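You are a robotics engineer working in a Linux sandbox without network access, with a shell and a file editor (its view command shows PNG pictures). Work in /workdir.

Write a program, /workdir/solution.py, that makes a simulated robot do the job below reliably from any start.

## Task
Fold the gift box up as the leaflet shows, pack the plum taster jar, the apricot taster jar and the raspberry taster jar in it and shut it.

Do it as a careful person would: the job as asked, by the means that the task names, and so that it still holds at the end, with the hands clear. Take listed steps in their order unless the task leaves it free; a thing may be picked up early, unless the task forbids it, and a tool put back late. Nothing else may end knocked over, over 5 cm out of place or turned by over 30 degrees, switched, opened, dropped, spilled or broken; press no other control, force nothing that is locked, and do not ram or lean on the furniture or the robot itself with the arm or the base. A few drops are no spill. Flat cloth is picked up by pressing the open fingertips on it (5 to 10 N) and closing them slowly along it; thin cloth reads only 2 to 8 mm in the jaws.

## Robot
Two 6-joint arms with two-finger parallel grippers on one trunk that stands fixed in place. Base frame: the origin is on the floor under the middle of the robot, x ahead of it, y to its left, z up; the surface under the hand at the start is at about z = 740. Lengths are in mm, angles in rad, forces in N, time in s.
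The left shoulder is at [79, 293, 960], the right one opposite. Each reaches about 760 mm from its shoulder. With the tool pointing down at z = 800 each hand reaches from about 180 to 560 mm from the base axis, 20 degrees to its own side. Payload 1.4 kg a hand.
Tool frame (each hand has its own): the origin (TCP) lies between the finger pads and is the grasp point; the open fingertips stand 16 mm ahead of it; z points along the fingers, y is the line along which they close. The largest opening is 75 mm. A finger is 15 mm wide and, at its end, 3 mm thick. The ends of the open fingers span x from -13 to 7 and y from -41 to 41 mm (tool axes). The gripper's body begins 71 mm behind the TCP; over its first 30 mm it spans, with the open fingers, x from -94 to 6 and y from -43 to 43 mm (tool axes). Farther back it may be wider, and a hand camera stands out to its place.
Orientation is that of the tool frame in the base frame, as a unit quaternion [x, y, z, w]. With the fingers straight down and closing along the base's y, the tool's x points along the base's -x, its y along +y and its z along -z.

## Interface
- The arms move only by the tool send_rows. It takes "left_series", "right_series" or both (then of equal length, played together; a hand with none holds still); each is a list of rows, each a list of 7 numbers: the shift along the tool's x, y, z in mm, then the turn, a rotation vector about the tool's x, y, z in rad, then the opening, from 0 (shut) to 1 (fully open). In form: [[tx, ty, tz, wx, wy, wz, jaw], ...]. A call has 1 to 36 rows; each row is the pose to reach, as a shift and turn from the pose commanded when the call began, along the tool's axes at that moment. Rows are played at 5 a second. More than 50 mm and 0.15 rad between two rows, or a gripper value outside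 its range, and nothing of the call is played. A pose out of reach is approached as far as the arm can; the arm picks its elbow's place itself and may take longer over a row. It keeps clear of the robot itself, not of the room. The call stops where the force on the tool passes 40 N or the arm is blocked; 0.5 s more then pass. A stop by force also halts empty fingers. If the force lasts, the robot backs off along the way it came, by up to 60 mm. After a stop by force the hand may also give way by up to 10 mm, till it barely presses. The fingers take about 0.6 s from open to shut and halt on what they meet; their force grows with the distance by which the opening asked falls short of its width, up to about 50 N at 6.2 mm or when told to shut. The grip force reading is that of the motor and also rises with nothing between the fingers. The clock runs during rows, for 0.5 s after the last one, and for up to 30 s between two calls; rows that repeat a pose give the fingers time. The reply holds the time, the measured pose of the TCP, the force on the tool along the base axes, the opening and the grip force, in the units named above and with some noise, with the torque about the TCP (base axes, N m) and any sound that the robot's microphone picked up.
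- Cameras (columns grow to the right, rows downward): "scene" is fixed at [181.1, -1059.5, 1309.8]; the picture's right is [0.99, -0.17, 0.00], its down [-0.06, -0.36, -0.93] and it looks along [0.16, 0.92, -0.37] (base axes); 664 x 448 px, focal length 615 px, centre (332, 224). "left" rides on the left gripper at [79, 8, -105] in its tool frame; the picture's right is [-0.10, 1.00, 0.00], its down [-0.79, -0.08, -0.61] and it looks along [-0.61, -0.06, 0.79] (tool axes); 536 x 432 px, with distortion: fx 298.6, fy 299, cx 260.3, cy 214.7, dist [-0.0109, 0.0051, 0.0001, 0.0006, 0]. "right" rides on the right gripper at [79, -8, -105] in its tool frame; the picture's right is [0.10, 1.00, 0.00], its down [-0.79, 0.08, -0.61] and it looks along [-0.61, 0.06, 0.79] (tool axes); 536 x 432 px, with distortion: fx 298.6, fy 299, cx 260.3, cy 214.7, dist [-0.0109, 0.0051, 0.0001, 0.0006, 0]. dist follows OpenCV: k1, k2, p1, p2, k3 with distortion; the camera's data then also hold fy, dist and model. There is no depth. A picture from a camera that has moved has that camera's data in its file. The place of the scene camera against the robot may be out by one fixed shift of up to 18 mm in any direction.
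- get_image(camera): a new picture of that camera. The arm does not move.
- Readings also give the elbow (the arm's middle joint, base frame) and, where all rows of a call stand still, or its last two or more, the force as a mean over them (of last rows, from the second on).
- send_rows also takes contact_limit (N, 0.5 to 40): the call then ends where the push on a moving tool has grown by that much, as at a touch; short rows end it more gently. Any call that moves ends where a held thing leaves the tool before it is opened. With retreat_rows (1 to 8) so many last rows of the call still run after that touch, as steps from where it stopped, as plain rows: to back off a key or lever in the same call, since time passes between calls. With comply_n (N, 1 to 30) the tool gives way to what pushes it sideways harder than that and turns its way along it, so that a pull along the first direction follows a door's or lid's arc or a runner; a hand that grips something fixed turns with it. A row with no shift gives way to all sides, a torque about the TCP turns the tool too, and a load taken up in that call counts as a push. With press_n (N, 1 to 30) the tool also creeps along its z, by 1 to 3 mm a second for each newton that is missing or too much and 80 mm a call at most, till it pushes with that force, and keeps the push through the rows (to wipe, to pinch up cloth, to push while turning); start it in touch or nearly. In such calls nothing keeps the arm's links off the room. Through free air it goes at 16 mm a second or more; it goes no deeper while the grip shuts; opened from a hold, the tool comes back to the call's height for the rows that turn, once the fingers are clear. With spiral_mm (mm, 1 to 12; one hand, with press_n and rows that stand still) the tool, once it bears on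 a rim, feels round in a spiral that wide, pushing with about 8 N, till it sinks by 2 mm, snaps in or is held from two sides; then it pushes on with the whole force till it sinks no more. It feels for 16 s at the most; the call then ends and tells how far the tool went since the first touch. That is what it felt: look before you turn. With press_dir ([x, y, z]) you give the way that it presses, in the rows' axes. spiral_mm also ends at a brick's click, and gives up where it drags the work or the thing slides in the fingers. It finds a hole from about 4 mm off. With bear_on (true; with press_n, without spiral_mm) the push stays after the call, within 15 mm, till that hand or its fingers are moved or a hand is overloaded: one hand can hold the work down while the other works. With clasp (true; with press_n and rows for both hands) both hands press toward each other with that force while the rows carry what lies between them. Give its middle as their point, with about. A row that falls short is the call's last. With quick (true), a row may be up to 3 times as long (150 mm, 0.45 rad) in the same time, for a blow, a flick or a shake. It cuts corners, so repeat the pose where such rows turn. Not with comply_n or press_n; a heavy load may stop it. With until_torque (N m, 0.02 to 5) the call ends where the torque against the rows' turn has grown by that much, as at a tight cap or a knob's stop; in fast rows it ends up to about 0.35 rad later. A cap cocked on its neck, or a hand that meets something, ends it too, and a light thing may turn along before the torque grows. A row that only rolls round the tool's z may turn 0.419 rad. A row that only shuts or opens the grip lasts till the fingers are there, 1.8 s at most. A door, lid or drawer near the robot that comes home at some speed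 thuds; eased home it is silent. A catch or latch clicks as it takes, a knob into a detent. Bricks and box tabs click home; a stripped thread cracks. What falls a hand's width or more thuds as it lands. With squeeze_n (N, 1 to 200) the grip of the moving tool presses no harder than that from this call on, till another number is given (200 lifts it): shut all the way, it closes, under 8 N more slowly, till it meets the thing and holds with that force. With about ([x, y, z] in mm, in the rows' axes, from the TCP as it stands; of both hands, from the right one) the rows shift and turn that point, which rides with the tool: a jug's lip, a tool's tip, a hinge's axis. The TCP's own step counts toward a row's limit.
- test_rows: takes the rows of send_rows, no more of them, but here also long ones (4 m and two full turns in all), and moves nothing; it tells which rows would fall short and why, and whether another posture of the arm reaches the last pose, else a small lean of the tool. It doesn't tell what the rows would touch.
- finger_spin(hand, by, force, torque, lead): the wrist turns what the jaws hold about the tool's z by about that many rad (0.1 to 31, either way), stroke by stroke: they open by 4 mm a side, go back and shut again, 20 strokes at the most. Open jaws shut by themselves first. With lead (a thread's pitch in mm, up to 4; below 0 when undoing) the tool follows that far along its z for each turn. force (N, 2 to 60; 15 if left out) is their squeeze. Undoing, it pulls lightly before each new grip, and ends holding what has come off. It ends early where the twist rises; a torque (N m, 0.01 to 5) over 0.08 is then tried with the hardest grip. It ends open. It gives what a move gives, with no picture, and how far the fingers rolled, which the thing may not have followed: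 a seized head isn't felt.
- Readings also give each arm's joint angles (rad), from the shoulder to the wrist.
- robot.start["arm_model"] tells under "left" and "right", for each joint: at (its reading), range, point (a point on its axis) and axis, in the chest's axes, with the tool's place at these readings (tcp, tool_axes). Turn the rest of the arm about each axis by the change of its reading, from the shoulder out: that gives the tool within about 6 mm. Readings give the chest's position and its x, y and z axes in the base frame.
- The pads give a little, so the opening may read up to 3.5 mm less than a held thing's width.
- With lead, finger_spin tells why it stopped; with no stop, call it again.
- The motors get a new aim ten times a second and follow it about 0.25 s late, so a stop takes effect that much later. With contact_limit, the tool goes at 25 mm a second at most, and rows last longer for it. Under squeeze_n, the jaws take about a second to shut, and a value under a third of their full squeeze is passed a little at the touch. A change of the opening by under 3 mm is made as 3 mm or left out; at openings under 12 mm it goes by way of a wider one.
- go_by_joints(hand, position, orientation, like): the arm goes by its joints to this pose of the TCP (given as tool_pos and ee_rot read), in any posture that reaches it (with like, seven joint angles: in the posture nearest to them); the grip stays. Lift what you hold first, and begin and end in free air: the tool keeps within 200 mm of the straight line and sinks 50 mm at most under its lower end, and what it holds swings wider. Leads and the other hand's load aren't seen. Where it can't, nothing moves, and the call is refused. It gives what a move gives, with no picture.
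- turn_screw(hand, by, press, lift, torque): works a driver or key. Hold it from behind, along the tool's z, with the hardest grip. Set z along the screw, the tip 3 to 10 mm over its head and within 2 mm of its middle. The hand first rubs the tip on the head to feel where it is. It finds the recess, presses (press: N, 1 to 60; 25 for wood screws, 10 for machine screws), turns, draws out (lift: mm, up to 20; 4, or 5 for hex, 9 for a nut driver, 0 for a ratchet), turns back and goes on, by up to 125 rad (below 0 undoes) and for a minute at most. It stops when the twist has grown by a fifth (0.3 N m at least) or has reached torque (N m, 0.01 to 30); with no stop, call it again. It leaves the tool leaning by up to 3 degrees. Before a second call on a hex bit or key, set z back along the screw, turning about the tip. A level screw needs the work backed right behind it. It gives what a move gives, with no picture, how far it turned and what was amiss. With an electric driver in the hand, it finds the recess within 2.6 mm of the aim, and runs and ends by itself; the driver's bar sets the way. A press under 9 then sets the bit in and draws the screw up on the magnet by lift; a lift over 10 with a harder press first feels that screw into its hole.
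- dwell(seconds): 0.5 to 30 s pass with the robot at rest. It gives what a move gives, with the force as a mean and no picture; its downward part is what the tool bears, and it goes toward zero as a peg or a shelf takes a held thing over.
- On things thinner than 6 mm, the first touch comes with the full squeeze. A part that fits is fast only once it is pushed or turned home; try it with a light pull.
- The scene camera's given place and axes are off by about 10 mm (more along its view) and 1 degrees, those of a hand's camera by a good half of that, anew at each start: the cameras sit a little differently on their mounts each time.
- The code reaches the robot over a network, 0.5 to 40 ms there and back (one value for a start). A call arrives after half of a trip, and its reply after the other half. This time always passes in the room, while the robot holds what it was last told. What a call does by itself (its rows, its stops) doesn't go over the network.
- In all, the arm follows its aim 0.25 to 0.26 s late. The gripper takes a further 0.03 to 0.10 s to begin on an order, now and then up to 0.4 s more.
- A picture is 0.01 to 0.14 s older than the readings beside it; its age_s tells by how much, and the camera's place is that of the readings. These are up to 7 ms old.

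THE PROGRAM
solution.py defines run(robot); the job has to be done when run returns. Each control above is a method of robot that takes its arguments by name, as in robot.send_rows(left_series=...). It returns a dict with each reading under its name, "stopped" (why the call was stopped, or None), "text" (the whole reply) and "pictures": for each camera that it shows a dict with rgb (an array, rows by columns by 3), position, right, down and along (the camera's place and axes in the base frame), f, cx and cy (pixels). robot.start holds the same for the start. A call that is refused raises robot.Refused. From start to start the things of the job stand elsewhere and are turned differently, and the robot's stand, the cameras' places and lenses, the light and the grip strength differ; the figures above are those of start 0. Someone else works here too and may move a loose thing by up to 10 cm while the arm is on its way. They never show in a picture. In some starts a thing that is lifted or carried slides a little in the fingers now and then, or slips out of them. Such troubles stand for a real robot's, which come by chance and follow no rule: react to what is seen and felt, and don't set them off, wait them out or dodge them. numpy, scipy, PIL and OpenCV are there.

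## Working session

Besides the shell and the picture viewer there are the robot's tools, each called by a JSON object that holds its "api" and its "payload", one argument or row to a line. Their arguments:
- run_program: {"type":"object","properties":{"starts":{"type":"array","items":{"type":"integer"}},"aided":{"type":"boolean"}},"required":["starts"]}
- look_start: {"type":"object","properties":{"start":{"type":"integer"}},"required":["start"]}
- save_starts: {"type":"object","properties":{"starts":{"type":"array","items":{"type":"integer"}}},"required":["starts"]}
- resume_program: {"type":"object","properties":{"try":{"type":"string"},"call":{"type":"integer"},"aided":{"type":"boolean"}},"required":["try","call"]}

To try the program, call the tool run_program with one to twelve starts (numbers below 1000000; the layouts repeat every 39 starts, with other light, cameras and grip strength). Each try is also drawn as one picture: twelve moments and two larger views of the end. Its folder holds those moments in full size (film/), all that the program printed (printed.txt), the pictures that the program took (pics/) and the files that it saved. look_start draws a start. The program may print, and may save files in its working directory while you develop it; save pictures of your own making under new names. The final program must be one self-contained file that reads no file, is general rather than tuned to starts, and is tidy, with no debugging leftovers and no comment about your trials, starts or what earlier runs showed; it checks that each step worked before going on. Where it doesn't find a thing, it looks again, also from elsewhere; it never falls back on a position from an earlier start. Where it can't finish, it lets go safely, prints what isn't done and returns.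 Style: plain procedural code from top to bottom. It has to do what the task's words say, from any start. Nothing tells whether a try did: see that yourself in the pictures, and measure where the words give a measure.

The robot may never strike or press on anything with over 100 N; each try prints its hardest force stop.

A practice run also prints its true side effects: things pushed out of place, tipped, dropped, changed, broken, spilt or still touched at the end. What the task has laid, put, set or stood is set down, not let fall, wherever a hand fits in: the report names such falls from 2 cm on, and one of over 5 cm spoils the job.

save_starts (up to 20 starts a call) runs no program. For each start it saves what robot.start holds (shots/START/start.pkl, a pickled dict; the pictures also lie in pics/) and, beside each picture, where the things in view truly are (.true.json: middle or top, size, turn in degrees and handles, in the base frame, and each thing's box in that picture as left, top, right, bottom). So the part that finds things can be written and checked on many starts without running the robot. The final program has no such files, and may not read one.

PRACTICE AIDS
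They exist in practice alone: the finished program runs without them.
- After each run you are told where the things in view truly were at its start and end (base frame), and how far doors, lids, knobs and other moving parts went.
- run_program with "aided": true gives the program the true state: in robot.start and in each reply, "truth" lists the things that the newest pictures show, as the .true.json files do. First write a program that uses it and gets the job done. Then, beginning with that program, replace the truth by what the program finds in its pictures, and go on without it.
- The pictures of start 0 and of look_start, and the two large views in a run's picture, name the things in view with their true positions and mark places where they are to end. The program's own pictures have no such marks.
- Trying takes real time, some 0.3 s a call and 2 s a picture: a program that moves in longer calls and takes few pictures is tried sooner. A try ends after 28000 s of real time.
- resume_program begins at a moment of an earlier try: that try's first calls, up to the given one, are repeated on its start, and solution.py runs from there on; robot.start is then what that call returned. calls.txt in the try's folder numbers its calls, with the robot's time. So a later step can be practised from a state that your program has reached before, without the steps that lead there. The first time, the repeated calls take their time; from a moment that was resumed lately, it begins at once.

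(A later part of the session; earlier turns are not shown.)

```bash
cd /workdir; cat src/e_side.py src/f_lid.py src/dbg.py
```

```text
def carry_box(hand, goal):
    """Takes the box by its front wall and slides it to the goal."""
    start, grip, turned = S['x'][BOX], V(-40 * SIDE[hand], -57, 28), wrap(goal[2] - S['x'][2])
    pitch = 18 if abs(turned) > 45 else 0
    R = rz(start[2] - 90 + 90 * SIDE[hand])
    go(hand, *over_lid(hand)[:2 if pitch else 0], to(on_box(*grip) + 70 * UP, R @ tool(0, pitch), 50, ZERO, TIP, v=45), to(on_box(*grip)), to())
    go(hand, to(gap=0, n=4), squeeze_n=20); st('gripped', hand)
    way = []
    for u in (1 - np.cos(np.linspace(.3, np.pi, 20))) / 2:
        x, y = start[:2] + (goal - start)[:2] * u ** 2
        way.append(to(placed((x, y, start[2] + turned * u), grip + UP), rz(turned * u) @ R @ tool(0, pitch * (1 - u))))
    go(hand, *way, to(n=2)); st('turned', hand)
    go(hand, to(gap=50, n=3), to(S['aim'][hand]['P'] + 70 * UP), to(spot(hand, -90, 120, 150), v=35), rest(hand), squeeze_n=200)
    S['x'][BOX] = goal


def turn_box():
    """Sets the box with its lid away from the robot, so that each hand has one of its sides."""
    goal, hand = V(max(412, S['near'] + 85), -15, -90), lid_hand()
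    for _ in range(3):
        if off_by(goal) < 22:
            break
        attempt(carry_box, hand, goal)
    return off_by(goal) < 45


def fold_ear(hand, wall):
    name, s, d = f'{hand} {wall} ear', SIDE[hand], 1 if wall == 'back' else -1

    def sweep(a, force):
        tilt = max(0, a - 100) * .2 * d + 13 * (d > 0)
        return to(**face(name, -s * np.interp(a, (30, 90), (137, 133)), d * np.interp(a, (90, 170), (77, 68)), -6, a, force),
                  R=work_axes() @ tool(-90 * s, tilt, -s * np.interp(a, (40, 110), (53, 45))))

    P = face(name, -s * 137, d * 77, -22, fold(name))['P']
    go(hand, to(P + push(hand, 0, 60, 50), sweep(0, 0)['R'], 0, ZERO, TIP, v=45), to(P),
       *[sweep(a, 1.4) for a in range(-10, 171, 15)], to(n=2)); st('ear', hand)
    go(hand, *[sweep(a, 0) for a in (145, 125, 105, 85, 65)], to(spot(hand, 0, 190, 80), v=35))


def fold_side_ears(hand, walls):
    for wall in walls:
        fold_ear(hand, wall)


def draw_walls_in(hand):
    """Sets the front and back walls upright: the fingers' edges press on both ears and draw them together."""
    R = work_axes() @ rz(-5 * SIDE[hand]) @ tool(90 * SIDE[hand], 0, -52 * SIDE[hand])
    go(hand, to(spot(hand, 0, 190, 110), leaning(hand, 10, 45)), to(spot(hand, 0, 150, 100), R, 70, t=V(-19, 0, -3), v=45))
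    for wide in (72, 62):
        go(hand, to(spot(hand, 0, 99, 70), gap=wide, n=2), to(), to(spot(hand, 0, 99, 50), v=5), to(F=-7 * UP),
           to(spot(hand, 0, 99, 45), gap=30, n=7), to()); st('in', hand)
        go(hand, to(F=ZERO), to(spot(hand, 0, 99, 70)))
    go(hand, to(spot(hand, 0, 170, 100), v=35), to(spot(hand, 0, 190, 110), leaning(hand, 10, 45), t=TIP), rest(hand))


def hold_box(hand, force=16):
    hold(hand, -8, 45, leaning(hand, 22, 12), force)


def leave_box(hand):
    return [to(F=ZERO), to(spot(hand, -14, 45, 90), v=30), to(spot(hand, -60, 130, 150), v=45), rest(hand)]


def raise_side(hand):
    go(hand, *wedge(hand, 0, 204)); st('under', hand)
    go(hand, *[to(**arc(hand, 0, 98.3, a, r, 110), v=30) for a, r in (
        (3, 97), (8, 96), (15, 95), (24, 94), (34, 93), (45, 92), (56, 92), (67, 92), (78, 92), (90, 92))]); st('97', hand)
    go(hand, to(F=ZERO), *[to(**arc(hand, 0, 98.3, a, r), v=40) for a, r in ((75, 96), (60, 102), (48, 110), (45, 150))],
       to(spot(hand, 0, 260, 140), t=TIP, v=35))


def roll_side(hand):
    """One finger rolls the wall top and the inner wall over the ears; the other ends behind the outer wall."""
    def finger(out, z, gap, lean, outward=0, up=0, **pace):
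        return to(spot(hand, -2, out, z), leaning(hand, 22, lean), gap, push(hand, 0, outward, up), inner_tip(hand, gap), **pace)

    go(hand, to(spot(hand, 0, 250, 70), leaning(hand, 10, 55), 0, ZERO, TIP, v=45), finger(180, 25, 0, 62, v=30),
       finger(162, 31, 0, 62), finger(152, 44, 0, 60, -1, 1), finger(137, 58, 10, 58, -1.2, .8),
       finger(120, 66, 20, 58, -1.4), finger(102, 68, 30, 58, -1.8, -.5), finger(97, 68, 32, 58, -6, -2, n=3),
       finger(91, 66, 32, 58, -6, -5, n=2), finger(87, 61, 32, 58, -4, -9, n=2))
    clicks = S['clicks']
    for attempt in range(4):
        go(hand, finger(83, 53, 32, 58, -3, -20, n=3), to(n=3)); st('ridge', hand)
        if S['clicks'] > clicks or attempt == 3:
            break
        go(hand, finger(82, 53, 34, 50, -2, -7), finger(76, 50, 36, 36, -1, -5), finger(70, 43, 38, 20, 0, -4), finger(69, 32, 38, 8, .5, -3),
           finger(74, 24, 30, 0, 1, -3), finger(82, 22, 20, 0, 0, -1)); st('c', hand)
        for gap in (8, 8.2, 7.8, 8.4, 8):
            go(hand, to(spot(hand, -2, 95, 36), gap=gap, F=ZERO, t=V(-8, 0, 4)), to(n=4)); st(f"pinch {S['reply'][hand + '_finger_force']}", hand)
            if S['reply'][hand + '_finger_force'] < 22:
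                go(hand, to(F=-14 * UP), to(spot(hand, 4, 95, 33), F=-26 * UP, n=4), to(n=2)); st('slid', hand)
                go(hand, to(spot(hand, -2, 95, in_box(at(hand))[2] + 4), F=ZERO))
            open_jaws(hand, 15); st('open', hand)
            if S['clicks'] > clicks:
                break
            go(hand, to(spot(hand, -2, 95, 36), v=8))
        go(hand, finger(84, 36, 17, 4, -1.5), finger(82, 48, 22, 28, -2), finger(82, 58, 32, 58, -2.5)); st('back', hand)
    go(hand, to(F=ZERO), to(spot(hand, -10, 115, 95)), to(spot(hand, -10, 190, 110), v=40))


def prise_side(hand):
    attempt(prise, hand, 0, 150, 213.2, 23, 42, expect={f'{hand} top': 1, f'{hand} inner': 14})


def with_box_held(hand, action, *args):
    hold_box(OTHER[hand]); st('hold', OTHER[hand])
    action(hand, *args)
    move({hand: [rest(hand)], OTHER[hand]: leave_box(OTHER[hand])})


def fold_ears():
    for hand in HANDS:
        for _ in range(3):
            if edge_height(f'{hand} inner') < 7:
                prise_side(hand)
    for hand in HANDS:
        for _ in range(3):
            walls = [wall for wall in ('front', 'back') if fold(f'{hand} {wall} ear') < 65]
            if walls:
                attempt(with_box_held, hand, fold_side_ears, walls, expect={f'{hand} {wall} ear': 83 for wall in walls})
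    for least in (90, 79, 76):
        if min(fold('front'), fold('back')) < least:
            attempt(draw_walls_in, 'right', expect={'front': 86, 'back': 85})
    return min(fold(name) for name in CREASES if 'ear' in name) > 55


def fold_side(hand):
    names = [f'{hand} outer', f'{hand} top', f'{hand} inner']
    for _ in range(7):
        clicks = S['clicks']
        if fold(names[0]) >= 28:
            attempt(with_box_held, hand, roll_side, expect=lambda: dict(zip(names, (90, 90, 88) if S['clicks'] > clicks else (70, 50, 20))))
        elif edge_height(names[2]) >= 7:
            attempt(with_box_held, hand, raise_side, expect=dict(zip(names, (40, 3, 8))))
        else:
            prise_side(hand)
        if S['clicks'] > clicks and fold(names[0]) > 80:
            S['latched'].update({names[1]: 93, names[2]: 87, f'{hand} front ear': 90, f'{hand} back ear': 90})
            return True
    return False


def fold_sides():
    return fold_side('right') and fold_side('left')


# ---------------------------------------------------------------- packing

def pack(hand, jar, ahead, left, pitch):
    """Sets a jar down in the box; tells whether it was held till it stood on the bottom."""
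    jar = pick(hand, jar, pitch)
    if jar is None:
        return False
    out = left * SIDE[hand]
    R, z = leaning(hand, pitch, 0, 8 * np.sign(out)), GRIP_HEIGHT + 3
    if not carry(hand, jar, [to(jar + (z + 45) * UP, F=UP), to(spot(hand, -25, 170, z + 48), R, v=40), to(spot(hand, -25, 135, z + 68), v=40),
                             to(spot(hand, -25, out, z + 68), v=40), to(spot(hand, ahead, out, z + 42)), *set_down(spot(hand, ahead, out, z))]):
        back_off(hand)
        return False
    open_jaws(hand, 51); st('open', hand)
    move({hand: [to(spot(hand, ahead - 6, out, z + 25), v=12), to(spot(hand, -35, out, 105)), to(spot(hand, -40, 190, 130), v=45), rest(hand)]})
    return True


def pack_jars():
    places = [(17, 0, 42), (-22, 38, 30), (-22, -38, 30)]
    for _ in range(8):
        jars = jars_on_table(len(places)) if places else []
        go_to_rest()
        if not jars:
            break
        hands = [hand_for(jar) for jar in jars]
        hand = max(HANDS, key=hands.count)
        jar = min(jars, key=lambda jar: distance(hand, jar) + 1000 * (hand_for(jar) != hand))
        place = min(places, key=lambda place: (place[0] < 0, -place[1] * SIDE[hand]))
        if pack(hand, jar, *place):
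            places.remove(place)
        survey()
    return not places


# ---------------------------------------------------------------- the lid

def hold_jar(hand):
    R = leaning(hand, 22, 18, -90)
    go(hand, to(spot(hand, -70, 150, 150), R, 0, ZERO, TIP, v=45), to(spot(hand, -50, 45, 120), v=45),
       to(spot(hand, -25, 40, 62)), *touch_down(spot(hand, -21, 40, 40), 16))


def leave_jar(hand):
    return [to(F=ZERO), to(spot(hand, -25, 40, 62)), to(spot(hand, -50, 45, 120), v=35), to(spot(hand, -70, 150, 150), v=45), rest(hand)]


def fold_wing(hand):
    name, s = f'{hand} wing', SIDE[hand]

    def sweep(a, force):
        return to(**face(name, -s * np.interp(a, (50, 110), (126, 121)), 151, np.interp(a, (-10, 20, 80, 130), (-6, 0, 0, -6)), a, force),
                  R=work_axes() @ tool(-s * np.interp(a, (40, 110), (68, 90)), np.interp(a, (40, 100, 170), (0, 13, 30)),
                                       -s * np.interp(a, (40, 110), (55, 45))))

    P = face(name, -s * 126, 151, -24, fold(name))['P']
    go(hand, to(P + push(hand, -60, 120, 20), sweep(0, 0)['R'], 0, ZERO, TIP, v=45), to(P + push(hand, 0, 60, 10), v=35), to(P),
       *[sweep(a, 2.8) for a in range(-10, 51, 10)]); st('50', hand)
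    go(hand, *[sweep(a, 2.8) for a in range(60, 181, 15)], to(n=2)); st('wing', hand)
    go(hand, *[sweep(a, 0) for a in (145, 125, 105, 85, 65)], to(spot(hand, 0, 190, 110), v=35))


def on_tuck(hand, lid, tuck, r, z=1.5):
    angles = S['x'][FOLDS]
    angles[[CREASES.index('lid'), CREASES.index('tuck')]] = lid, tuck
    R, t = folded(angles)['tuck']
    return on_box(*(R @ V(-30 * SIDE[hand], 213.7 + r, z) + t))


def crease_tuck(hand):
    def grip(tuck, r=27, lid=0, **more):
        return to(on_tuck(hand, lid, tuck, r), work_axes() @ ry(-tuck - lid) @ tool(-90 * SIDE[hand], 0, -20 * SIDE[hand]), **more)

    start = fold('tuck')
    go(hand, to(spot(hand, -20, 150, 250), grip(start)['R'], 40, ZERO, V(-5, 0, 3), v=45), grip(start, 85, v=35), grip(start), to())
    go(hand, to(gap=0, n=4), squeeze_n=30); st('pinch', hand)
    go(hand, to(F=-4 * UP), *[grip(a, lid=-3) for a in range(25, 86, 10)], to(n=2)); st('folded', hand)
    go(hand, *[grip(a) for a in (70, 55, 42)], to(F=ZERO))
    open_jaws(hand, 30)
    go(hand, grip(42, 85), to(spot(hand, -20, 150, 250), v=45), rest(hand))


def shut_lid(hand):
    """The front finger bends the tuck over, the jaws close on the fold of lid and tuck and lead it into the box."""
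    s = SIDE[hand]

    def pitched(pitch):
        return work_axes() @ ry(-pitch) @ tool(-90 * s, 0, -35 * s)

    def bend(lid, tuck, ahead, down, gap=68, r=38, z=-1, **pace):
        return to(on_tuck(hand, lid, tuck, r, z), pitched(np.clip(lid + tuck / 2 - 90, -6 * (gap < 60) - 2, 0)), gap,
                  push(hand, ahead, 0, -down), TIP - V(0, s * gap / 2, 0), **pace)

    def lead(angle, moment):
        sin, cos = sincos(angle)
        down = min(4.5, moment / radius / sin)
        return to(spot(hand, 54 - radius * sin, 30, 56.5 + radius * cos), pitched(max(-8, angle - 37)),
                  F=push(hand, (down * sin - moment / radius) / cos, 0, -down), t=TIP, v=5)

    def reached():
        p, R = hand_pose(hand)
        y, z = in_box(p + R @ TIP)[1:] - V(54, 56.5)
        return np.hypot(y, z), np.degrees(np.arctan2(-y, z))

    def tell(tag): st(f"{tag} {S['reply'][hand + '_finger_force']}", hand)

    start = fold('tuck')
    go(hand, to(spot(hand, -20, 150, 250), pitched(0), 68, ZERO, TIP, v=45))
    go(hand, bend(0, start, 0, 0, r=42, z=-30), bend(0, start, 0, 0, r=42), bend(6, start + 6, -.5, 1, r=42), bend(9, 62, 0, 2.5, r=41),
       bend(10, 80, 0, 4), bend(10, 95, .5, 4.5), bend(10, 112, 1.5, 4), to()); tell('110')
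    go(hand, bend(10, 116, 1.5, 4, 52, n=2), bend(10, 124, 1, 4, 41, n=3), to()); tell('v')
    (radius, angle), moment = reached(), 200
    for _ in range(14):
        goal = min(angle + 12, angle / 2 + 44, 84)
        go(hand, lead(goal, moment), to())
        now, angle = reached(); tell(f'{goal:.0f} {angle:.0f} r{now:.0f} m{moment:.0f}')
        if now * sincos(angle)[1] < 14:
            break
        moment = np.clip(moment + 8 * (goal - angle - 2), 60, 420)
    back = TIP + V(0, s * 30, 0)
    go(hand, to(t=TIP + V(0, s * S['aim'][hand]['gap'] / 2, 0)), to(spot(hand, -10, 30, 79), pitched(10), 60, -3 * UP, back, n=4)); tell('opened')
    go(hand, to(spot(hand, -15, 30, 57), v=5), to(F=-10 * UP), to(n=3)); st('shut', hand)
    go(hand, to(F=ZERO), to(spot(hand, -30, 40, 130)), rest(hand))


def fold_wing_held(hand):
    hold_jar(OTHER[hand]); st('hold', OTHER[hand])
    fold_wing(hand)
    move({hand: [rest(hand)], OTHER[hand]: leave_jar(OTHER[hand])})


def fold_wings():
    for hand in HANDS[::-1]:
        for least in (80, 76, 72):
            if fold(f'{hand} wing') < least:
                attempt(fold_wing_held, hand, expect={f'{hand} wing': 89, 'lid': 0, 'tuck': 15})
    return min(fold('left wing'), fold('right wing')) > 68


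def shut_box():
    for _ in range(3):
        if fold('tuck') < 28:
            attempt(crease_tuck, 'right', expect={'lid': 0, 'tuck': 40})
    attempt(shut_lid, 'right', expect={'lid': 90, 'tuck': 88})
    return fold('lid') > 82 and fold('tuck') > 75


# ---------------------------------------------------------------- the job

STEPS = [(find_everything, 'finding the blank'), (clear_the_room, 'finding the three jars and setting them aside'),
         (place_blank, 'placing the blank'), (raise_long_walls, 'raising the front and back walls'), (turn_box, 'turning the box'),
         (fold_ears, 'folding the ears in'), (fold_sides, 'rolling the side walls over'), (pack_jars, 'packing the jars'),
         (fold_wings, "folding the lid's wings"), (shut_box, 'shutting the lid')]


def job(robot):
    wake(robot)
    for i, (step, _) in enumerate(STEPS):
        st(f'=== {step.__name__}')
        if not step():
            print('Not done:', ', '.join(name for _, name in STEPS[i:]))
            return
    print('The box is folded, packed and shut.')


# ---- dev only
import pickle, json, base64, zlib, time, traceback
np.set_printoptions(precision=1,suppress=True,linewidth=200)
T={}; LOG=[]; LIVE=[]; N=[0]; STATES={}; QUIET=[1]; CHEAT=[0]; STAGE=[0]
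TN={'front':'front wall','back':'back wall','lid':'lid','tuck':'tuck flap'}
for _s in ('left ','right '): TN.update({_s+'front ear':_s+'front ear',_s+'back ear':_s+'back ear',_s+'wing':_s+'lid wing',_s+'outer':_s+'outer wall',_s+'top':_s+'wall top',_s+'inner':_s+'inner wall'})
class Spy:
    def __init__(s,r): s.r=r; s.start=r.start; s.Refused=r.Refused; s.note(r.start)
    def note(s,r):
        if r.get('truth'):
            LIVE[:]=[t['name'] for t in r['truth']]
            for t in r['truth']: T[t['name']]=t; SEEN.add(t['name'])
        return r
    def __getattr__(s,k):
        def f(**a):
            N[0]+=1; return s.note(getattr(s.r,k)(**a))
        return f
SEEN=set()
def mark():
    if 'dry' not in S and 'aim' in S: STATES[N[0]]=zlib.compress(pickle.dumps(({k:v for k,v in S.items() if k not in('robot','reply')},T,N[0],STAGE[0])))
def tang(n): return T.get('gift box '+TN[n],{}).get('now',0)
def tpose(): b=T['gift box']; return V(*b['centre'][:2],b['yaw'])
def tjars(): return {k[0]:V(*t['centre'][:2],TABLE) for k,t in T.items() if 'jar' in k and 'foot_top_z' in t}
def short(n): return ''.join(w[0] for w in n.split()) if ' ' in n else n
SHOWN={}
def st(tag='',h=None):
    if 'dry' in S:
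        if tag[:3] in ('===','goa','dra') and not h: print(tag)
        return
    if tag[:3]=='===': STAGE[0]=[f.__name__ for f,_ in STEPS].index(tag[4:]); mark(); tag+=f" t={S['reply']['time']:.0f} real={time.time()-T0:.0f}"
    s=f"#{N[0]} {tag}"
    if h:
        d=S['aim'][h]
        s+=f" {h[0]} tip{np.round(in_box(at(h))).astype(int)} err{np.round((at(h)-d['P'])@box_axes()).astype(int)} op{opening(h):.0f}"
    if 'gift box' in T:
        now={'box':f"{tpose()}",'tilt':f"{T['gift box']['tilt']}"}
        now.update({short(n):f"{tang(n):.0f}" for n in CREASES})
        now.update({k[0]+'jar':f"{np.array(t['centre']).astype(int)}"+(f"t{t['tilt']}" if t['tilt'] else '') for k,t in T.items() if 'jar' in k and 'foot_top_z' in t})
            o=SHOWN.get(k,'0')
            if v!=o and not (k not in('box','tilt') and 'jar' not in k and abs(float(v)-float(o))<2): s+=f" {k}={v}"; SHOWN[k]=v
    if S['reply'].get('stopped'): s+=' STOP '+S['reply']['stopped'][11:80]
    for k in S['reply']:
        if 'out of reach' in k: s+=' SHORT '+k[:5]+str(S['reply'][k])[:80]
        if 'sound' in k or 'heard' in k: s+=f" SOUND {S['reply'][k]}"
    print(re.sub(r'\[ ','[',re.sub(r'\.? +',' ',s)).replace('.]',']'))
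def overlay(view,x=None):
    x=S['x'] if x is None else x
    im=np.clip(view['rgb'][...,::-1]*1.4,0,255).astype(np.uint8); cam=camera_on_box(view,x)
    for n,(R,t) in folded(x[FOLDS]).items():
        P=(RIMS[n][0]+1.5*UP)@R.T+t
        for u in project(cam,P[(P-cam['C'])@cam['R'][:,2]>20]): cv2.circle(im,tuple(np.round(u*4).astype(int).tolist()),3,(0,0,255),-1,cv2.LINE_AA,2)
    return im
def slim(v): return {k:v[k] for k in ('camera','rgb','lens','q') if k in v}
def entry(kind,views,**k):
    return dict(k,kind=kind,n=N[0],views=[slim(v) for v in views],S=pickle.loads(pickle.dumps({k:v for k,v in S.items() if k in('x','cov','near','far')})),truth={n:dict(t) for n,t in T.items()},live=set(SEEN))
_pf=pictures_from
def pictures_from(w):
    SEEN.clear(); return _pf(w)
_fb=find_box
def find_box(views,expected):
    e=entry('box',views,expected=dict(expected)); hits=_fb(views,expected); e['after']=S['x'].copy(); LOG.append(e)
    if 'gift box' not in T: st(f"seen {hits} {S['x'][:3]} "+' '.join(f"{short(n)}~{fold(n):.0f}" for n in expected)); return hits
    d=S['x'][:3]-tpose(); d[2]=wrap(d[2])
    bad={n:fold(n)-tang(n) for n in CREASES if 'gift box '+TN[n] in SEEN and abs(fold(n)-tang(n))>=3}
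    gross=norm(d[:2])>6 or abs(d[2])>2.5 or any(abs(v)>8 and n in expected for n,v in bad.items())
    st(f"seen {hits} de{d} "+' '.join(f"{short(n)}{v:+.0f}" for n,v in bad.items())+(' GROSS' if gross else '')+' |')
    if gross and CHEAT[0] and len(LOG)>2:
        loosen(BOX,V(2,2,.7),tpose())
        for n in bad: loosen(FOLD[n],2,tang(n))
    return hits
_fj=find_jars
def find_jars(views):
    J=_fj(views); LOG.append(entry('jars',views[-3:])); tj=tjars()
    st('jars '+' '.join(f"{j[:2]}"+(f"e{min(norm(j-t) for t in tj.values()):.0f}" if tj else '') for j in J)); return J
_fn=find_jar_near
def find_jar_near(view,place):
    LOG.append(entry('near',[view],place=place)); return _fn(view,place)
_move=move
def move(plans,**k):
    mark(); ok=_move(plans,**k)
    if not ok: st('   !',list(plans)[0])
    return ok
_att=attempt
def attempt(action,*args,**k):
    st('> '+' '.join(a.__name__ if callable(a) else a[0] if isinstance(a,str) else '' for a in (action,*args)).replace('with_box_held ','')); return _att(action,*args,**k)
_wd=withdraw
def withdraw(): st('HALT'); _wd()
_snap=snap
def snap(c): mark(); return _snap(c)
def save():
    pickle.dump(LOG,open('log.pkl','wb')); mark(); pickle.dump(STATES,open('states.pkl','wb'))
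T0=time.time()
def run(robot):
    try: job(Spy(robot))
    finally:
        if 'dry' not in S:
            st(f'end real={time.time()-T0:.0f}'); save()
            if QUIET[0]: print(' '*3200)
def wake4(robot):
    s,t,N[0],STAGE[0]=pickle.loads(zlib.decompress(base64.b64decode(STATE)))
    S.update(s,robot=robot,reply=robot.start); T.update(t)
def go_on(first):
    for step,_ in STEPS[first:]:
        st(f'=== {step.__name__}')
        if not step(): print('Not done',step.__name__); return
    print('The box is folded, packed and shut.')
```

```bash
cd /workdir; cat src/c_see.py
```

```text
# ---------------------------------------------------------------- seeing

def lens(picture):
    return dict(C=V(*picture['position']), R=V(picture['right'], picture['down'], picture['along']).T,
                f=V(picture['f'], picture.get('fy', picture['f'])), c=V(picture['cx'], picture['cy']),
                d=V(*picture.get('dist', np.zeros(5))))


def project(cam, P):
    q = (P - cam['C']) @ cam['R']
    x, y = q[..., 0] / np.maximum(q[..., 2], 5), q[..., 1] / np.maximum(q[..., 2], 5)
    k1, k2, p1, p2, k3 = cam['d']
    r = np.minimum(x * x + y * y, 3)
    g = 1 + r * (k1 + r * (k2 + r * k3))
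    u = np.stack([x * g + 2 * p1 * x * y + p2 * (r + 2 * x * x), y * g + p1 * (r + 2 * y * y) + 2 * p2 * x * y], -1)
    return np.clip(u * cam['f'] + cam['c'], -4000, 4000)


def sample(image, u, outside=0):
    w = u.reshape(-1, u.shape[-2], 2).astype(np.float32)
    out = cv2.remap(image, w[..., 0], w[..., 1], cv2.INTER_LINEAR, borderMode=cv2.BORDER_CONSTANT, borderValue=outside)
    return out.reshape(u.shape[:-1] + image.shape[2:])


def normals(cam, P, T):
    u = project(cam, P)
    t = unit(project(cam, P + T) - u)
    return u, np.stack([t[:, 1], -t[:, 0]], 1)


def find_steps(level, inside, outside, u, n, reach):
    """Along each normal, the offset at which a run of `inside` pixels turns into one of `outside` pixels."""
    s = np.arange(-reach - 4, reach + 4.1, .5)
    L, A, B = (sample(image, u[:, None] + n[:, None] * s[:, None]) for image in (level, inside, outside))
    k, rows = np.arange(8, len(s) - 8), np.arange(len(u))
    fits = (A[:, k - 4] + A[:, k - 6] + A[:, k - 8]) * (B[:, k + 4] + B[:, k + 6] + B[:, k + 8]) > 4.5
    score = fits * np.maximum(L[:, k - 2] - L[:, k + 2], 0) * (1 - .4 * np.abs(s[k]) / reach)
    near = k[score.argmax(1)][:, None] + np.arange(-4, 5)
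    w = np.maximum(L[rows[:, None], near - 1] - L[rows[:, None], near + 1], 0) ** 2 + 1e-9
    return (w * s[near]).sum(1) / w.sum(1), score.max(1) > 0


def solve(residual, x, prior, cov, free, scale):
    """A robust Gauss-Newton step on the free values of x; gives x, its covariance and the residuals."""
    r0 = residual(x)
    J = np.zeros((len(r0), len(x)))
    for i in free:
        J[:, i] = (residual(x + 1e-5 * (np.arange(len(x)) == i)) - r0) / 1e-5
    root = np.linalg.cholesky(cov)
    A, r, r0 = J @ root, r0, r0 + J @ (prior - x)
    for _ in range(4):
        w = 1 / (scale ** 2 + r * r)
        inverse = np.linalg.inv(A.T @ (A * w[:, None]) + np.eye(len(x)))
        u = -inverse @ (A.T @ (w * r0))
        r = r0 + A @ u
    return prior + root @ u, root @ inverse @ root.T, r


def finger_outline(gap):
    g, P, T = gap / 2, [], []
    back = V((2, g + 27.5, -50), (2, g + 19.1, -30), (2, g + 10, -9.5), (2, g + 7.7, 2), (2, g + 5.6, 13))
    end = V((3.3, g + 3.4, 16.6), (3.3, g + 1, 16.6))
    pad = V((1, g, 13.6), (-6.2, g, 12.7), (-16.7, g, .9), (-21.4, g, -5.3), (-31.7, g, -20.5))
    for line, step in ((back, 3), (end, .4), (pad, 2.5)):
        p, t = along(line, step)
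        P += [p, p * [1, -1, 1]]
        T += [-t, t * [1, -1, 1]]
    return np.vstack(P), np.vstack(T)


def fit_mount(picture, p, R, gap):
    """A hand camera's place in the tool frame: as given, and as the outline of the open fingers shows it."""
    cam = lens(picture)
    cam.update(C=(cam['C'] - p) @ R, R=R.T @ cam['R'])

    def moved(v):
        return dict(cam, C=cam['C'] + v[:3], R=turn(v[3:]) @ cam['R'])

    light = cv2.GaussianBlur(picture['rgb'].max(2).astype(np.float32), (0, 0), .8)
    P, T = finger_outline(gap)
    n = normals(cam, P, T)[1][::3]
    shifts = np.stack(np.meshgrid(*[np.arange(-21, 22, 1.5)] * 3), -1).reshape(-1, 1, 3)
    u = project(cam, P[::3] - shifts)
    contrast = sample(np.log(light + 5), u + 4 * n, 0) - sample(np.log(light + 5), u - 4 * n, 9)
    v = np.r_[shifts[np.clip(contrast, -.3, .6).mean(1).argmax(), 0], 0, 0, 0]
    u, n = normals(moved(v), P, T)
    limit = np.sqrt(np.median(sample(light, u[None] + 5 * n)) * np.median(sample(light, u[None] - 5 * n)))
    dark = (light < limit).astype(np.float32)
    for reach in (6, 3, 2):
        u, n = normals(moved(v), P, T)
        s, good = find_steps(-light, dark, 1 - dark, u, n, reach)
        seen = u + n * s[:, None]
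        v = solve(lambda w: ((project(moved(w), P) - seen) * n).sum(1)[good], v, np.zeros(6),
                  np.diag([900] * 3 + [4e-5] * 3), range(6), reach / 2)[0]
    return cam, moved(v)


def colours(rgb):
    """Which pixels are card and which table, judged against the table's green in this picture."""
    image = cv2.GaussianBlur(rgb.astype(np.float32), (0, 0), 1.) + 3
    a, b = np.log(image[..., 0] / image[..., 1]), np.log(image[..., 2] / image[..., 1])
    lit = image[..., 1] > 28
    green, brown = lit & (a - .35 * b < .045) & (a + b < -.15), lit & (a - .35 * b > .25)
    if green.mean() > .03:
        a0, b0 = np.median(a[green]), np.median(b[green])
    elif brown.any():
        a0, b0 = np.median(a[brown]) - .36, np.median(b[brown]) + .19
    else:
        a0, b0 = -.12, -.24
    a, b = a - a0, b - b0
    table = lit & (a < .12) & (a > -.15) & (np.abs(b) < .14) & (a + b < .17)
    card = lit & (a > .24) & (a < .62) & (b < -.08) & (b > -.5)
    return dict(level=image[..., 0] - image[..., 1] * np.exp(a0 + .18), card=card.astype(np.float32),
                table=table.astype(np.float32), jam=cv2.blur(np.float32(a + np.maximum(b, 0) > .42), (5, 5)))


def snap(camera):
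    """A new picture, with its colours and what is needed to place its camera."""
    return view_of(camera, S['robot'].get_image(camera=camera)['pictures'][camera])


def view_of(camera, picture):
    view = dict(colours(picture['rgb']), camera=camera, rgb=picture['rgb'], lens=lens(picture))
    if camera in HANDS:
        given, fitted = S['mount'][camera]
        R = view['lens']['R'] @ given['R'].T
        view.update(q=joints_for(camera, view['lens']['C'] - R @ given['C'], R), lens=fitted)
    return view


def camera_of(view, x):
    """The view's camera in the base frame, as the values x have it."""
    cam, e = view['lens'], x[ERRORS[view['camera']]]
    if view['camera'] == 'scene':
        return dict(cam, C=cam['C'] + e[:3], R=turn(e[3:]) @ cam['R'])
    p, R = true_pose(view['camera'], view['q'], x)
    M = R @ turn(e[12:15])
    return dict(cam, C=p + R @ TIP + M @ (cam['C'] - TIP), R=M @ cam['R'])


def camera_on_box(view, x):
    cam, axes = camera_of(view, x), rz(x[2])
    return dict(cam, C=(cam['C'] - V(x[0], x[1], TABLE)) @ axes, R=axes.T @ cam['R'])


def card_mask(cam, frames, shape):
    """Where the box covers a picture of twice the size."""
    mask = np.zeros((shape[0] * 2, shape[1] * 2), np.uint8)
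    for name, (R, t) in frames.items():
        a, b = (np.round(project(cam, (OUTLINES[name] + z * UP) @ R.T + t) * 8 + 2).astype(np.int32) for z in (0, 3))
        for polygon in [a, b] + [np.array([a[i], a[i + 1], b[i + 1], b[i]]) for i in range(len(a) - 1)]:
            cv2.fillPoly(mask, [polygon], 1, shift=2)
    return mask


def silhouette(cam, angles, shape):
    """The rims' points on the box's silhouette: place on the blank, pixel, outward normal and panel."""
    frames = folded(angles)
    mask, out = card_mask(cam, frames, shape), []
    for i, (name, (R, t)) in enumerate(frames.items()):
        P, T = RIMS[name]
        u, n = normals(cam, P @ R.T + t, T @ R.T)
        n *= np.sign(((project(cam, (P + np.cross(T, UP)) @ R.T + t) - u) * n).sum(1))[:, None]
        top = project(cam, (P + 3 * UP) @ R.T + t)
        upper = ((top - u) * n).sum(1) > 0
        P, u = P + np.outer(upper, 3 * UP), np.where(upper[:, None], top, u)
        covered = sample(mask, np.array([u + 2 * n, u + 4 * n]) * 2 + .5, 1).any(0)
        ahead = (P @ R.T + t - cam['C']) @ cam['R'][:, 2] > 25
        out.append(np.c_[P, u, n, np.full(len(P), i)][ahead & ~covered])
    out = np.vstack(out)
    return out[:, :3], out[:, 3:5], out[:, 5:7], out[:, 7].astype(int)


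def rim_errors(view, x, P, owner, seen, n):
    R, t = (np.array(part)[owner] for part in zip(*folded(x[FOLDS]).values()))
    return ((project(camera_on_box(view, x), np.einsum('nij,nj->ni', R, P) + t) - seen) * n).sum(1)


def fit_box(views, x, reaches):
    """Moves the belief, beginning at x, till the box's silhouette lies on the card's edges; counts the points that do."""
    free = np.concatenate([BOX, FOLDS] + [ERRORS[view['camera']] for view in views])
    for view in views:
        if view['camera'] in HANDS:
            loosen(ERRORS[view['camera']][15:], PLAY, 0)
    for reach in reaches:
        edges = []
        for view in views:
            P, u, n, owner = silhouette(camera_on_box(view, x), x[FOLDS], view['card'].shape)
            if len(P):
                s, good = find_steps(view['level'], view['card'], view['table'], u, n, reach)
                edges.append((view, P[good], owner[good], (u + n * s[:, None])[good], n[good]))
        if sum(len(edge[1]) for edge in edges) < 15:
            return 0
        x, cov, r = solve(lambda y: np.concatenate([rim_errors(view, y, *edge) for view, *edge in edges]),
                          x, S['x'], S['cov'], free, max(reach / 3, 1.5))
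    S['x'], S['cov'] = x, cov
    return int((np.abs(r) < 1.5).sum())


def evidence(view):
    """At half size, what each pixel costs if the box covers it: table speaks against it, card over the table for it."""
    cam = camera_of(view, S['x'])
    v, u = np.mgrid[:view['card'].shape[0]:2, :view['card'].shape[1]:2]
    rays = np.dstack([(np.dstack([u, v]) - cam['c']) / cam['f'], np.ones(u.shape)]) @ cam['R'].T
    hit = cam['C'] + rays * ((TABLE - cam['C'][2]) / np.minimum(rays[..., 2:], -1e-3))
    over_table = (hit[..., 0] > S['near']) & (hit[..., 0] < S['far']) & (np.abs(hit[..., 1]) < 750)
    return cam, 1.5 * view['table'][::2, ::2] - view['card'][::2, ::2] * over_table


def misfit(proofs, x):
    panels = [(OUTLINES[name] + 1.5 * UP) @ R.T + t for name, (R, t) in folded(x[FOLDS]).items()]
    corners, ends = np.vstack(panels) @ rz(x[2]).T + V(x[0], x[1], TABLE), np.cumsum([len(panel) for panel in panels])
    cost = 0
    for cam, price in proofs:
        mask = np.zeros(price.shape, np.uint8)
        for polygon in np.split(np.round(project(cam, corners) * 2).astype(np.int32), ends[:-1]):
            cv2.fillPoly(mask, [polygon], 1, shift=2)
        cost += price[mask > 0].sum()
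    return cost


def match_pose(proofs, x, step):
    """Shifts and turns the box in ever smaller steps to where it covers card and no table."""
    best = misfit(proofs, x)
    while step > 1.5:
        trials = [x + sign * size * (np.arange(len(x)) == i) for i, size in enumerate((step, step, step / 2.5)) for sign in (-1, 1)]
        costs = [misfit(proofs, trial) for trial in trials]
        if min(costs) < best:
            x, best = trials[np.argmin(costs)], min(costs)
        else:
            step /= 2
    return x


def match_fold(proofs, x, name):
    """Tries all angles of a crease; where the pictures do not tell, it stays near the believed one."""
    changes = np.arange(-120, 121, 4)
    changes = changes[(fold(name) + changes > -25) & (fold(name) + changes < 135)]
    trials = [np.where(np.arange(len(x)) == FOLD[name], fold(name) + change, x) for change in changes]
    return trials[np.argmin([misfit(proofs, trial) for trial in trials] + 6 * np.sqrt(np.abs(changes)))]


def calibrate_by(view):
    """Learns from one view of the flat blank, whose camera may still be far off."""
    return fit_box([view], match_pose([evidence(view)], S['x'], 16), (20, 12, 6, 3, 2))


def find_blank(views):
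    proofs = [evidence(view) for view in views]
    starts = [np.r_[V(400, 0) - (rz(yaw) @ HUB)[:2], yaw, S['x'][3:]] for yaw in range(0, 360, 30)]
    best = min((match_pose(proofs, x, 48) for x in starts), key=lambda x: misfit(proofs, x))
    loosen(BOX, V(25, 25, 5), best[BOX])
    return sum(calibrate_by(view) for view in views)


def find_box(views, expected):
    """Finds the box's pose and all its angles; `expected` has the angles that the last step should have left."""
    for name, angle in expected.items():
        S['x'][FOLD[name]] = angle
    proofs, x = [evidence(view) for view in views], S['x']
    for step in (24, 4):
        x = match_pose(proofs, x, step)
        for name in expected:
            x = match_fold(proofs, x, name)
    loosen(BOX, V(6, 6, 3), x[BOX])
    for name, i in FOLD.items():
        loosen(i, 7 if name in expected else 3 if abs(x[i]) > 4 and name not in S['latched'] else .7, S['latched'].get(name, x[i]))
    return fit_box(views, S['x'], (10, 6, 3, 2))


def grid(centre, half, step):
    x, y = np.mgrid[-half[0]:half[0] + 1:step, -half[1]:half[1] + 1:step]
    return np.dstack([x + centre[0], y + centre[1], np.full(x.shape, TABLE)])


ROOM = grid((500, 0), (400, 700), 5)


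def cell(points):
    index = np.round((points[..., :2] - ROOM[0, 0, :2]) / 5).astype(int)
    return np.clip(index[..., 0], 0, ROOM.shape[0] - 1), np.clip(index[..., 1], 0, ROOM.shape[1] - 1)


def map_table(views, blank=True):
    """Finds the table's near edge and how far each place of it lies from what stands at its back."""
    free = np.uint8(sum(sample(view['table'], project(camera_of(view, S['x']), ROOM)) for view in views) > .5)
    free = cv2.morphologyEx(free, cv2.MORPH_OPEN, np.ones((3, 3)))
    S['near'], S['far'] = ROOM[np.argmax(free.mean(1) > .12), 0, 0], 700
    if blank:
        for outline in OUTLINES.values():
            cv2.fillPoly(free, [np.int32(cell(V(*[on_box(*point) for point in outline]))).T[:, ::-1].copy()], 1)
        free = cv2.morphologyEx(free, cv2.MORPH_CLOSE, np.ones((15, 15)))
        S['free'], blocked = free, (free == 0) & (ROOM[..., 0] > 480) & (np.abs(ROOM[..., 1]) < 300)
        blocked[-1] = True
        S['room'], S['far'] = 5 * cv2.distanceTransform(np.uint8(~blocked), cv2.DIST_L2, 5), ROOM[blocked][:, 0].min()


def jar_scores(views, places, floor=0):
    """How well a jar fits at each place of a grid: neither table nor box where it would stand, and these all round it."""
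    step = places[1, 0, 0] - places[0, 0, 0]
    r = np.linalg.norm(grid((0, 0), (30, 30), step)[..., :2], axis=2)
    disc, ring, score = np.float32(r < 21 - step / 2), np.float32((r > 22 + step / 2) & (r <= 30)), 0
    for view in views:
        box = card_mask(camera_on_box(view, S['x']), folded(S['x'][FOLDS]), view['card'].shape)[::2, ::2]
        ground = np.maximum(view['table'], view['card'] * cv2.dilate(box, np.ones((7, 7))))
        cuts = [project(camera_of(view, S['x']), places + (floor + z) * UP) for z in (2, 19, 36)]
        thing, jam, bare, around = (cv2.filter2D(sum(sample(image, u) for u in cuts) / 3, -1, shape / shape.sum()) for image, shape
                                    in ((1 - ground, disc), (view['jam'] * (1 - ground), disc), (ground, disc), (ground, ring)))
        score = score + thing * around * np.minimum(3 * jam, 1) - bare / 2
    return score


def find_jars(views):
    """The places where jars seem to stand on the table, the surest first."""
    outside = (np.abs(in_box(ROOM)) > V(120, 76, 1)).any(2)
    score, jars = jar_scores(views, ROOM) * (ROOM[..., 0] > S['near'] + 10) * (S['room'] > 0) * outside, []
    while score.max() > .3 and len(jars) < 3:
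        jars.append(ROOM.reshape(-1, 3)[score.argmax()])
        score[np.linalg.norm(ROOM - jars[-1], axis=2) < 60] = 0
    return jars


def find_jar_near(view, place):
    for half, step in ((150, 4), (40, 1)):
        places = grid(place, (half, half), step)
        score = jar_scores([view], places) - np.linalg.norm(places - place, axis=2) / 600
        place = places.reshape(-1, 3)[score.argmax()]
    return place if score.max() > .35 else None


def viewpoint(hand, number):
    """Poses from which a hand's camera sees the box; the other hand can be at its own of the same number."""
    ahead, out, z, yaw, lean = ((-72, 180, 215, -66, 13), (-120, 150, 190, -35, 10), (0, 190, 190, -90, 8))[number % 3]
    centre = V(np.clip(S['x'][0], 370, 430), np.clip(S['x'][1], -60, 60), TABLE)
    return to(centre + V(ahead, out * SIDE[hand], z), rz(yaw * SIDE[hand]) @ tool(0, lean), 75, ZERO, TIP, v=45)


def pictures_from(waypoints):
    move({hand: [waypoints[hand], to()] for hand in HANDS})
    return [snap(camera) for camera in ('scene', *HANDS)]


def go_to_rest():
    move({hand: [rest(hand)] for hand in HANDS})


def survey(expected={}):
    """Looks at the box with all three cameras, from other places if it does not show well."""
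    for number in range(3):
        hits = find_box(pictures_from({hand: viewpoint(hand, number) for hand in HANDS}), expected)
        if hits > 100:
            break
    go_to_rest()
    return hits > 100


def attempt(action, *args, expect={}):
    """Does one thing to the box, withdraws if a move of it is stopped, and looks at what has come of it."""
    try:
        action(*args)
    except Halted:
        withdraw()
    return survey(expect() if callable(expect) else expect)


def pictures_of_table(number):
    pitch, yaw, out = ((25, 0, 330), (8, -15, 330), (15, 25, 300))[number % 3]
    return pictures_from({hand: to(V(290 + pitch, out * SIDE[hand], 940 + pitch), rz(yaw * SIDE[hand]) @ tool(0, pitch), 75, ZERO, TIP, v=45)
                          for hand in HANDS})


def jars_on_table(count):
    views = []
    for number in range(3):
        views += pictures_of_table(number)
        jars = find_jars(views)
        if len(jars) >= count:
            break
    return jars[:count]


def find_everything():
    """Finds the blank and the free table, and learns the cameras' and the arms' errors on the way."""
    views = [view_of(camera, S['robot'].start['pictures'][camera]) for camera in ('scene', *HANDS)]
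    for hand in HANDS:
        swing(hand, rest(hand)['P'], DOWN)
    for number in range(3):
        views += pictures_of_table(number)
        map_table(views, False)
        if find_blank(views[-6:]) > 300:
            views += pictures_from({hand: viewpoint(hand, 0) for hand in HANDS})
            found = find_box(views[-3:], {}) > 100
            map_table(views)
            return found
    return False


def calibrate():
    """Each hand looks at the flat blank in several postures, which tells the errors of its joints."""
    for hand in HANDS:
        s, hub = SIDE[hand], on_box(*HUB)
        for offset, R in [(V(-20, s * 90, 170), tool(0, 10, 0)), (V(20, s * 30, 110), tool(-s * 90, 15, -s * 25)),
                          (V(-40, s * 130, 100), tool(s * 15, 0, s * 15)), (V(30, s * 20, 70), tool(-s * 30, 30, 0))]:
            move({hand: [to(hub + offset, R, v=45), to()]})
            calibrate_by(snap(hand))
        move({hand: [to(hub + V(0, s * 100, 190), tool(0, 20), v=45), rest(hand)]})
```

```bash
cd /workdir; W=170 ./pr.sh 059_start4 | tail -42; echo; W=170 ./pr.sh 059_start7 | tail -30; cat dev/opt.py; cat pr.sh state.sh
```

```text
#326 seen 835 de[0.1 3.7 -0.7] | ajar=[409 8 761]
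#331 jars [525 -415]e8 [835 -670]e394
#334 jar [534 -421 740] [525 -415 740]
#336 picked r tip[400 87 37] err[0 2 2] op42
#337 carried r tip[39 -22 40] err[1 0 4] op42 rjar=[411 -64 762]t3
#339 open r tip[39 -22 39] err[1 0 3] op51 pjar=[453 -28 761] rjar=[411 -63 761]
#344 seen 839 de[0.1 3.8 -0.6] | rjar=[410 -64 761]
#346 === fold_wings t=670 real=1025
#346 > fold_wing_held r
#347 hold l tip[-43 -21 40] err[-3 0 3] op0 ajar=[410 8 761]
#348 50 r tip[113 28 96] err[0 -1 -4] op0 back=91 lid=5 rw=40 ajar=[412 7 761]
#349 wing r tip[57 58 103] err[4 8 5] op0 back=87 lid=-7 rw=172
#355 seen 808 de[0.4 3.7 -0.7] | back=89 lid=-1 rw=90 ajar=[413 7 761] rjar=[411 -64 761]
#356 > fold_wing_held l
#357 hold r tip[43 -24 37] err[3 -3 0] op0 rjar=[411 -65 762]t2
#358 50 l tip[-113 29 97] err[0 0 -2] op0 back=91 lid=5 lw=37 rjar=[411 -65 762]t1
#359 wing l tip[-56 57 104] err[-2 6 5] op0 back=88 lid=-6 lw=172 rjar=[412 -65 762]t1
#365 seen 795 de[0.5 3.5 -0.6] | lid=-1 lw=90 rjar=[412 -65 761]
#366 === shut_box t=728 real=1091
#366 > crease_tuck r
#368 pinch r tip[31 53 184] err[1 0 -3] op2 box=[441 -28 -87] tuck=16 pjar=[455 -29 761] ajar=[414 6 761] rjar=[413 -66 761]
#369 folded r tip[29 36 163] err[-1 -2 -2] op2 box=[442 -28 -87] tuck=83 pjar=[456 -29 761] ajar=[415 7 761] rjar=[414 -66 761]
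#376 seen 810 de[-0.3 3.1 -0.4] | box=[441 -27 -87] tuck=41 pjar=[455 -29 761] ajar=[413 7 761] rjar=[413 -65 761]
#377 > shut_lid r
#379 110 0.1 r tip[39 12 126] err[9 6 -17] op69 rt=92 pjar=[456 -29 761] ajar=[414 7 761] rjar=[414 -65 761]
#380 v 2.0 r tip[37 18 124] err[7 7 -12] op41 box=[443 -26 -88] pjar=[457 -28 761] ajar=[416 8 761] rjar=[415 -64 761]
#381 26 19 r66 m200 4.7 r tip[36 32 119] err[6 7 2] op42 back=90 lid=1 tuck=44
#382 31 23 r66 m236 4.9 r tip[36 28 118] err[6 9 4] op42 lid=3
#383 35 27 r67 m284 4.6 r tip[35 24 116] err[5 8 4] op42 lid=6 tuck=46
#384 39 32 r67 m333 5.0 r tip[35 19 113] err[5 7 5] op42 box=[442 -26 -88] lid=9 pjar=[456 -28 761] ajar=[415 8 761] rjar=[414 -64 761]
#385 44 36 r67 m376 5.9 r tip[35 14 111] err[5 6 6] op42 lid=14
#386 48 43 r69 m418 5.5 r tip[34 7 107] err[4 3 6] op42 box=[439 -25 -87] lid=18 pjar=[454 -28 761] ajar=[413 9 761] rjar=[413 -64 761]
#387 55 48 r70 m420 5.7 r tip[33 2 103] err[3 2 8] op42 lid=24 rjar=[412 -64 761]
#388 60 54 r70 m420 6.1 r tip[33 -3 97] err[3 2 8] op42 lid=30
#389 66 60 r70 m420 5.8 r tip[33 -7 92] err[3 1 8] op42 lid=36
#390 72 66 r71 m420 7.1 r tip[32 -11 85] err[2 -1 8] op42 lid=41 pjar=[454 -27 761] rjar=[413 -64 761]
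#391 77 73 r70 m420 15.5 r tip[29 -13 77] err[-1 -2 6] op43 box=[440 -23 -87] lid=48 pjar=[455 -25 761] ajar=[413 11 761] rjar=[414 -61 761]
#392 ! r tip[29 -2 89] err[0 0 0] op40 box=[444 -19 -87] lid=44 tuck=48 pjar=[458 -22 761] ajar=[416 15 761] rjar=[417 -59 761] STOP row 2 (right hand): the arm was block
#392 HALT STOP row 2 (right hand): the arm was blocked; the commanded pose is now th
#402 seen 963 de[0.4 3.5 -0.4] | box=[430 -27 -94] lid=23 tuck=40 pjar=[445 -32 761] ajar=[407 10 761] rjar=[399 -63 761]
Not done: shutting the lid
#403 end real=1153

#362 open r tip[41 -26 35] err[3 -4 -1] op51 ajar=[398 10 761] rjar=[405 -67 761]
#367 seen 876 de[0.5 -2.3 -0 ] rt+5 ri-4 | rjar=[404 -69 761]
#369 === fold_wings t=702 real=1037
#369 > fold_wing_held r
#370 hold l tip[-43 -24 40] err[-3 -3 3] op0 ajar=[398 9 761]
#371 50 r tip[113 28 96] err[0 -1 -3] op0 back=91 lid=5 rw=39 ajar=[399 9 761]
#372 wing r tip[57 55 102] err[3 4 3] op0 back=88 lid=-5 rw=172 ajar=[400 9 761] rjar=[404 -68 761]
#378 seen 853 de[0.7 -2.5 -0.1] rt+5 ri-4 | lid=-1 rw=85 ajar=[401 9 761] rjar=[404 -69 761]
#379 > fold_wing_held l
#380 hold r tip[39 -29 36] err[-1 -8 -1] op0 rjar=[406 -68 761]
#381 50 l tip[-114 29 99] err[0 0 0] op0 front=90 back=91 lw=40
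#382 wing l tip[-58 58 102] err[-5 7 4] op0 back=88 lid=-6 lw=172 rjar=[407 -68 761]
#388 seen 837 de[0.7 -2.3 0 ] rt+5 ri-4 | lid=-1 lw=90 rjar=[407 -67 761]
#389 === shut_box t=760 real=1102
#389 > crease_tuck r
#391 pinch r tip[31 50 181] err[1 -2 -6] op2 box=[429 -29 -85] pjar=[441 -31 762] ajar=[401 8 762] rjar=[408 -68 762]
#392 folded r tip[29 35 161] err[-1 -4 -4] op2 box=[429 -28 -85] tuck=82 pjar=[441 -31 761] ajar=[401 8 761] rjar=[408 -68 761]
#399 seen 877 de[0.5 -2.1 -0.1] rt+5 ri-4 | box=[428 -29 -85] back=90 lid=1 tuck=41 pjar=[440 -31 761] ajar=[400 8 761]
#400 > shut_lid r
#402 110 2.3 r tip[32 -9 156] err[2 -16 12] op69 box=[418 -27 -89] lid=21 tuck=70 pjar=[430 -30 761] ajar=[393 12 761] rjar=[395 -65 761]
#403 v 1.6 r tip[29 -1 146] err[-1 -13 10] op41 box=[441 -22 -84] lid=33 tuck=60 pjar=[453 -24 761] ajar=[412 15 761] rjar=[421 -62 761]
#404 34 43 r90 m200 0.0 r tip[28 -7 122] err[-2 -9 -11] op41 lid=51 tuck=48 rw=88
#405 55 58 r95 m114 0.1 r tip[31 -27 107] err[1 -5 -3] op41 box=[442 -22 -84] lid=62 pjar=[454 -24 761]
#406 70 73 r96 m74 0.1 r tip[30 -38 85] err[0 -5 -3] op41 box=[443 -22 -84] lid=74 pjar=[455 -24 761]
#407 80 83 r97 m60 0.0 r tip[30 -43 69] err[0 -5 -3] op41 lid=83
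#408 opened 0.1 r tip[32 -21 70] err[2 -11 -9] op60 box=[444 -22 -84] tuck=41 pjar=[456 -24 761] rjar=[422 -62 761]
#409 shut r tip[30 -24 60] err[0 -9 3] op60 lid=88 tuck=20
#414 seen 869 de[0.2 -2.9 -0.1] rw-3 rt+5 ri-5 | lid=52 tuck=31 pjar=[455 -24 761] rjar=[421 -62 761]
Not done: shutting the lid
#415 end real=1153
"""static two-hand checks. import via exec"""
import numpy as np,pickle,itertools
G={}
for f in ['a_geom','b_move','d_fold']: exec(open(f'/workdir/src/{f}.py').read(),G)
H={}
for f in ['base','arm','geo']: exec(open(f'/workdir/dev/{f}.py').read(),H)
globals().update({k:v for k,v in G.items() if not k.startswith('__')}); first_belief()
def cmd(h,P,R,F=ZERO,t=TIP,gap=0,**k):
    q=step_joints(h,dict(P=P,R=R,t=t)); m0=min((q-Q_MIN).min(),(Q_MAX-q).min())
    qc=q+jacobian(h,q,P).T@F/1000/STIFFNESS; m=min(m0,(qc-Q_MIN).min(),(Q_MAX-qc).min())
    return m,(*chain(h,np.clip(qc,Q_MIN,Q_MAX))[:2],gap/75)
def one(h,*a,**k):
    m,c=cmd(h,*a,**k); return m,H['bodygap'](h,*c),c
def two(cl,cr): return H['armgap'](cl,cr)[0]

exec(open('/workdir/dev/clr.py').read())
#!/bin/bash
# pr.sh RUN_startN [a,b] [grep regex]
d=$(ls -d /workdir/runs/$1 /workdir/runs/$1_* 2>/dev/null | head -1)
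grep -hE "${3:-.}" $d/printed.txt | grep -v '^ *$' | cut -c1-${W:-200} | sed -n "${2:-1,300}p"
#!/bin/bash
# dev only: inline the state of run $1 after call $2
python3 - "$1" "$2" <<'P'
import sys,pickle,base64,zlib,os,glob
d=(glob.glob(f'/workdir/runs/{sys.argv[1]}')+glob.glob(f'/workdir/runs/{sys.argv[1]}_*'))[0]
open('/workdir/src/sta.py','w').write("STATE=%r\n"%base64.b64encode(pickle.load(open(d+'/states.pkl','rb'))[int(sys.argv[2])]))
P
```

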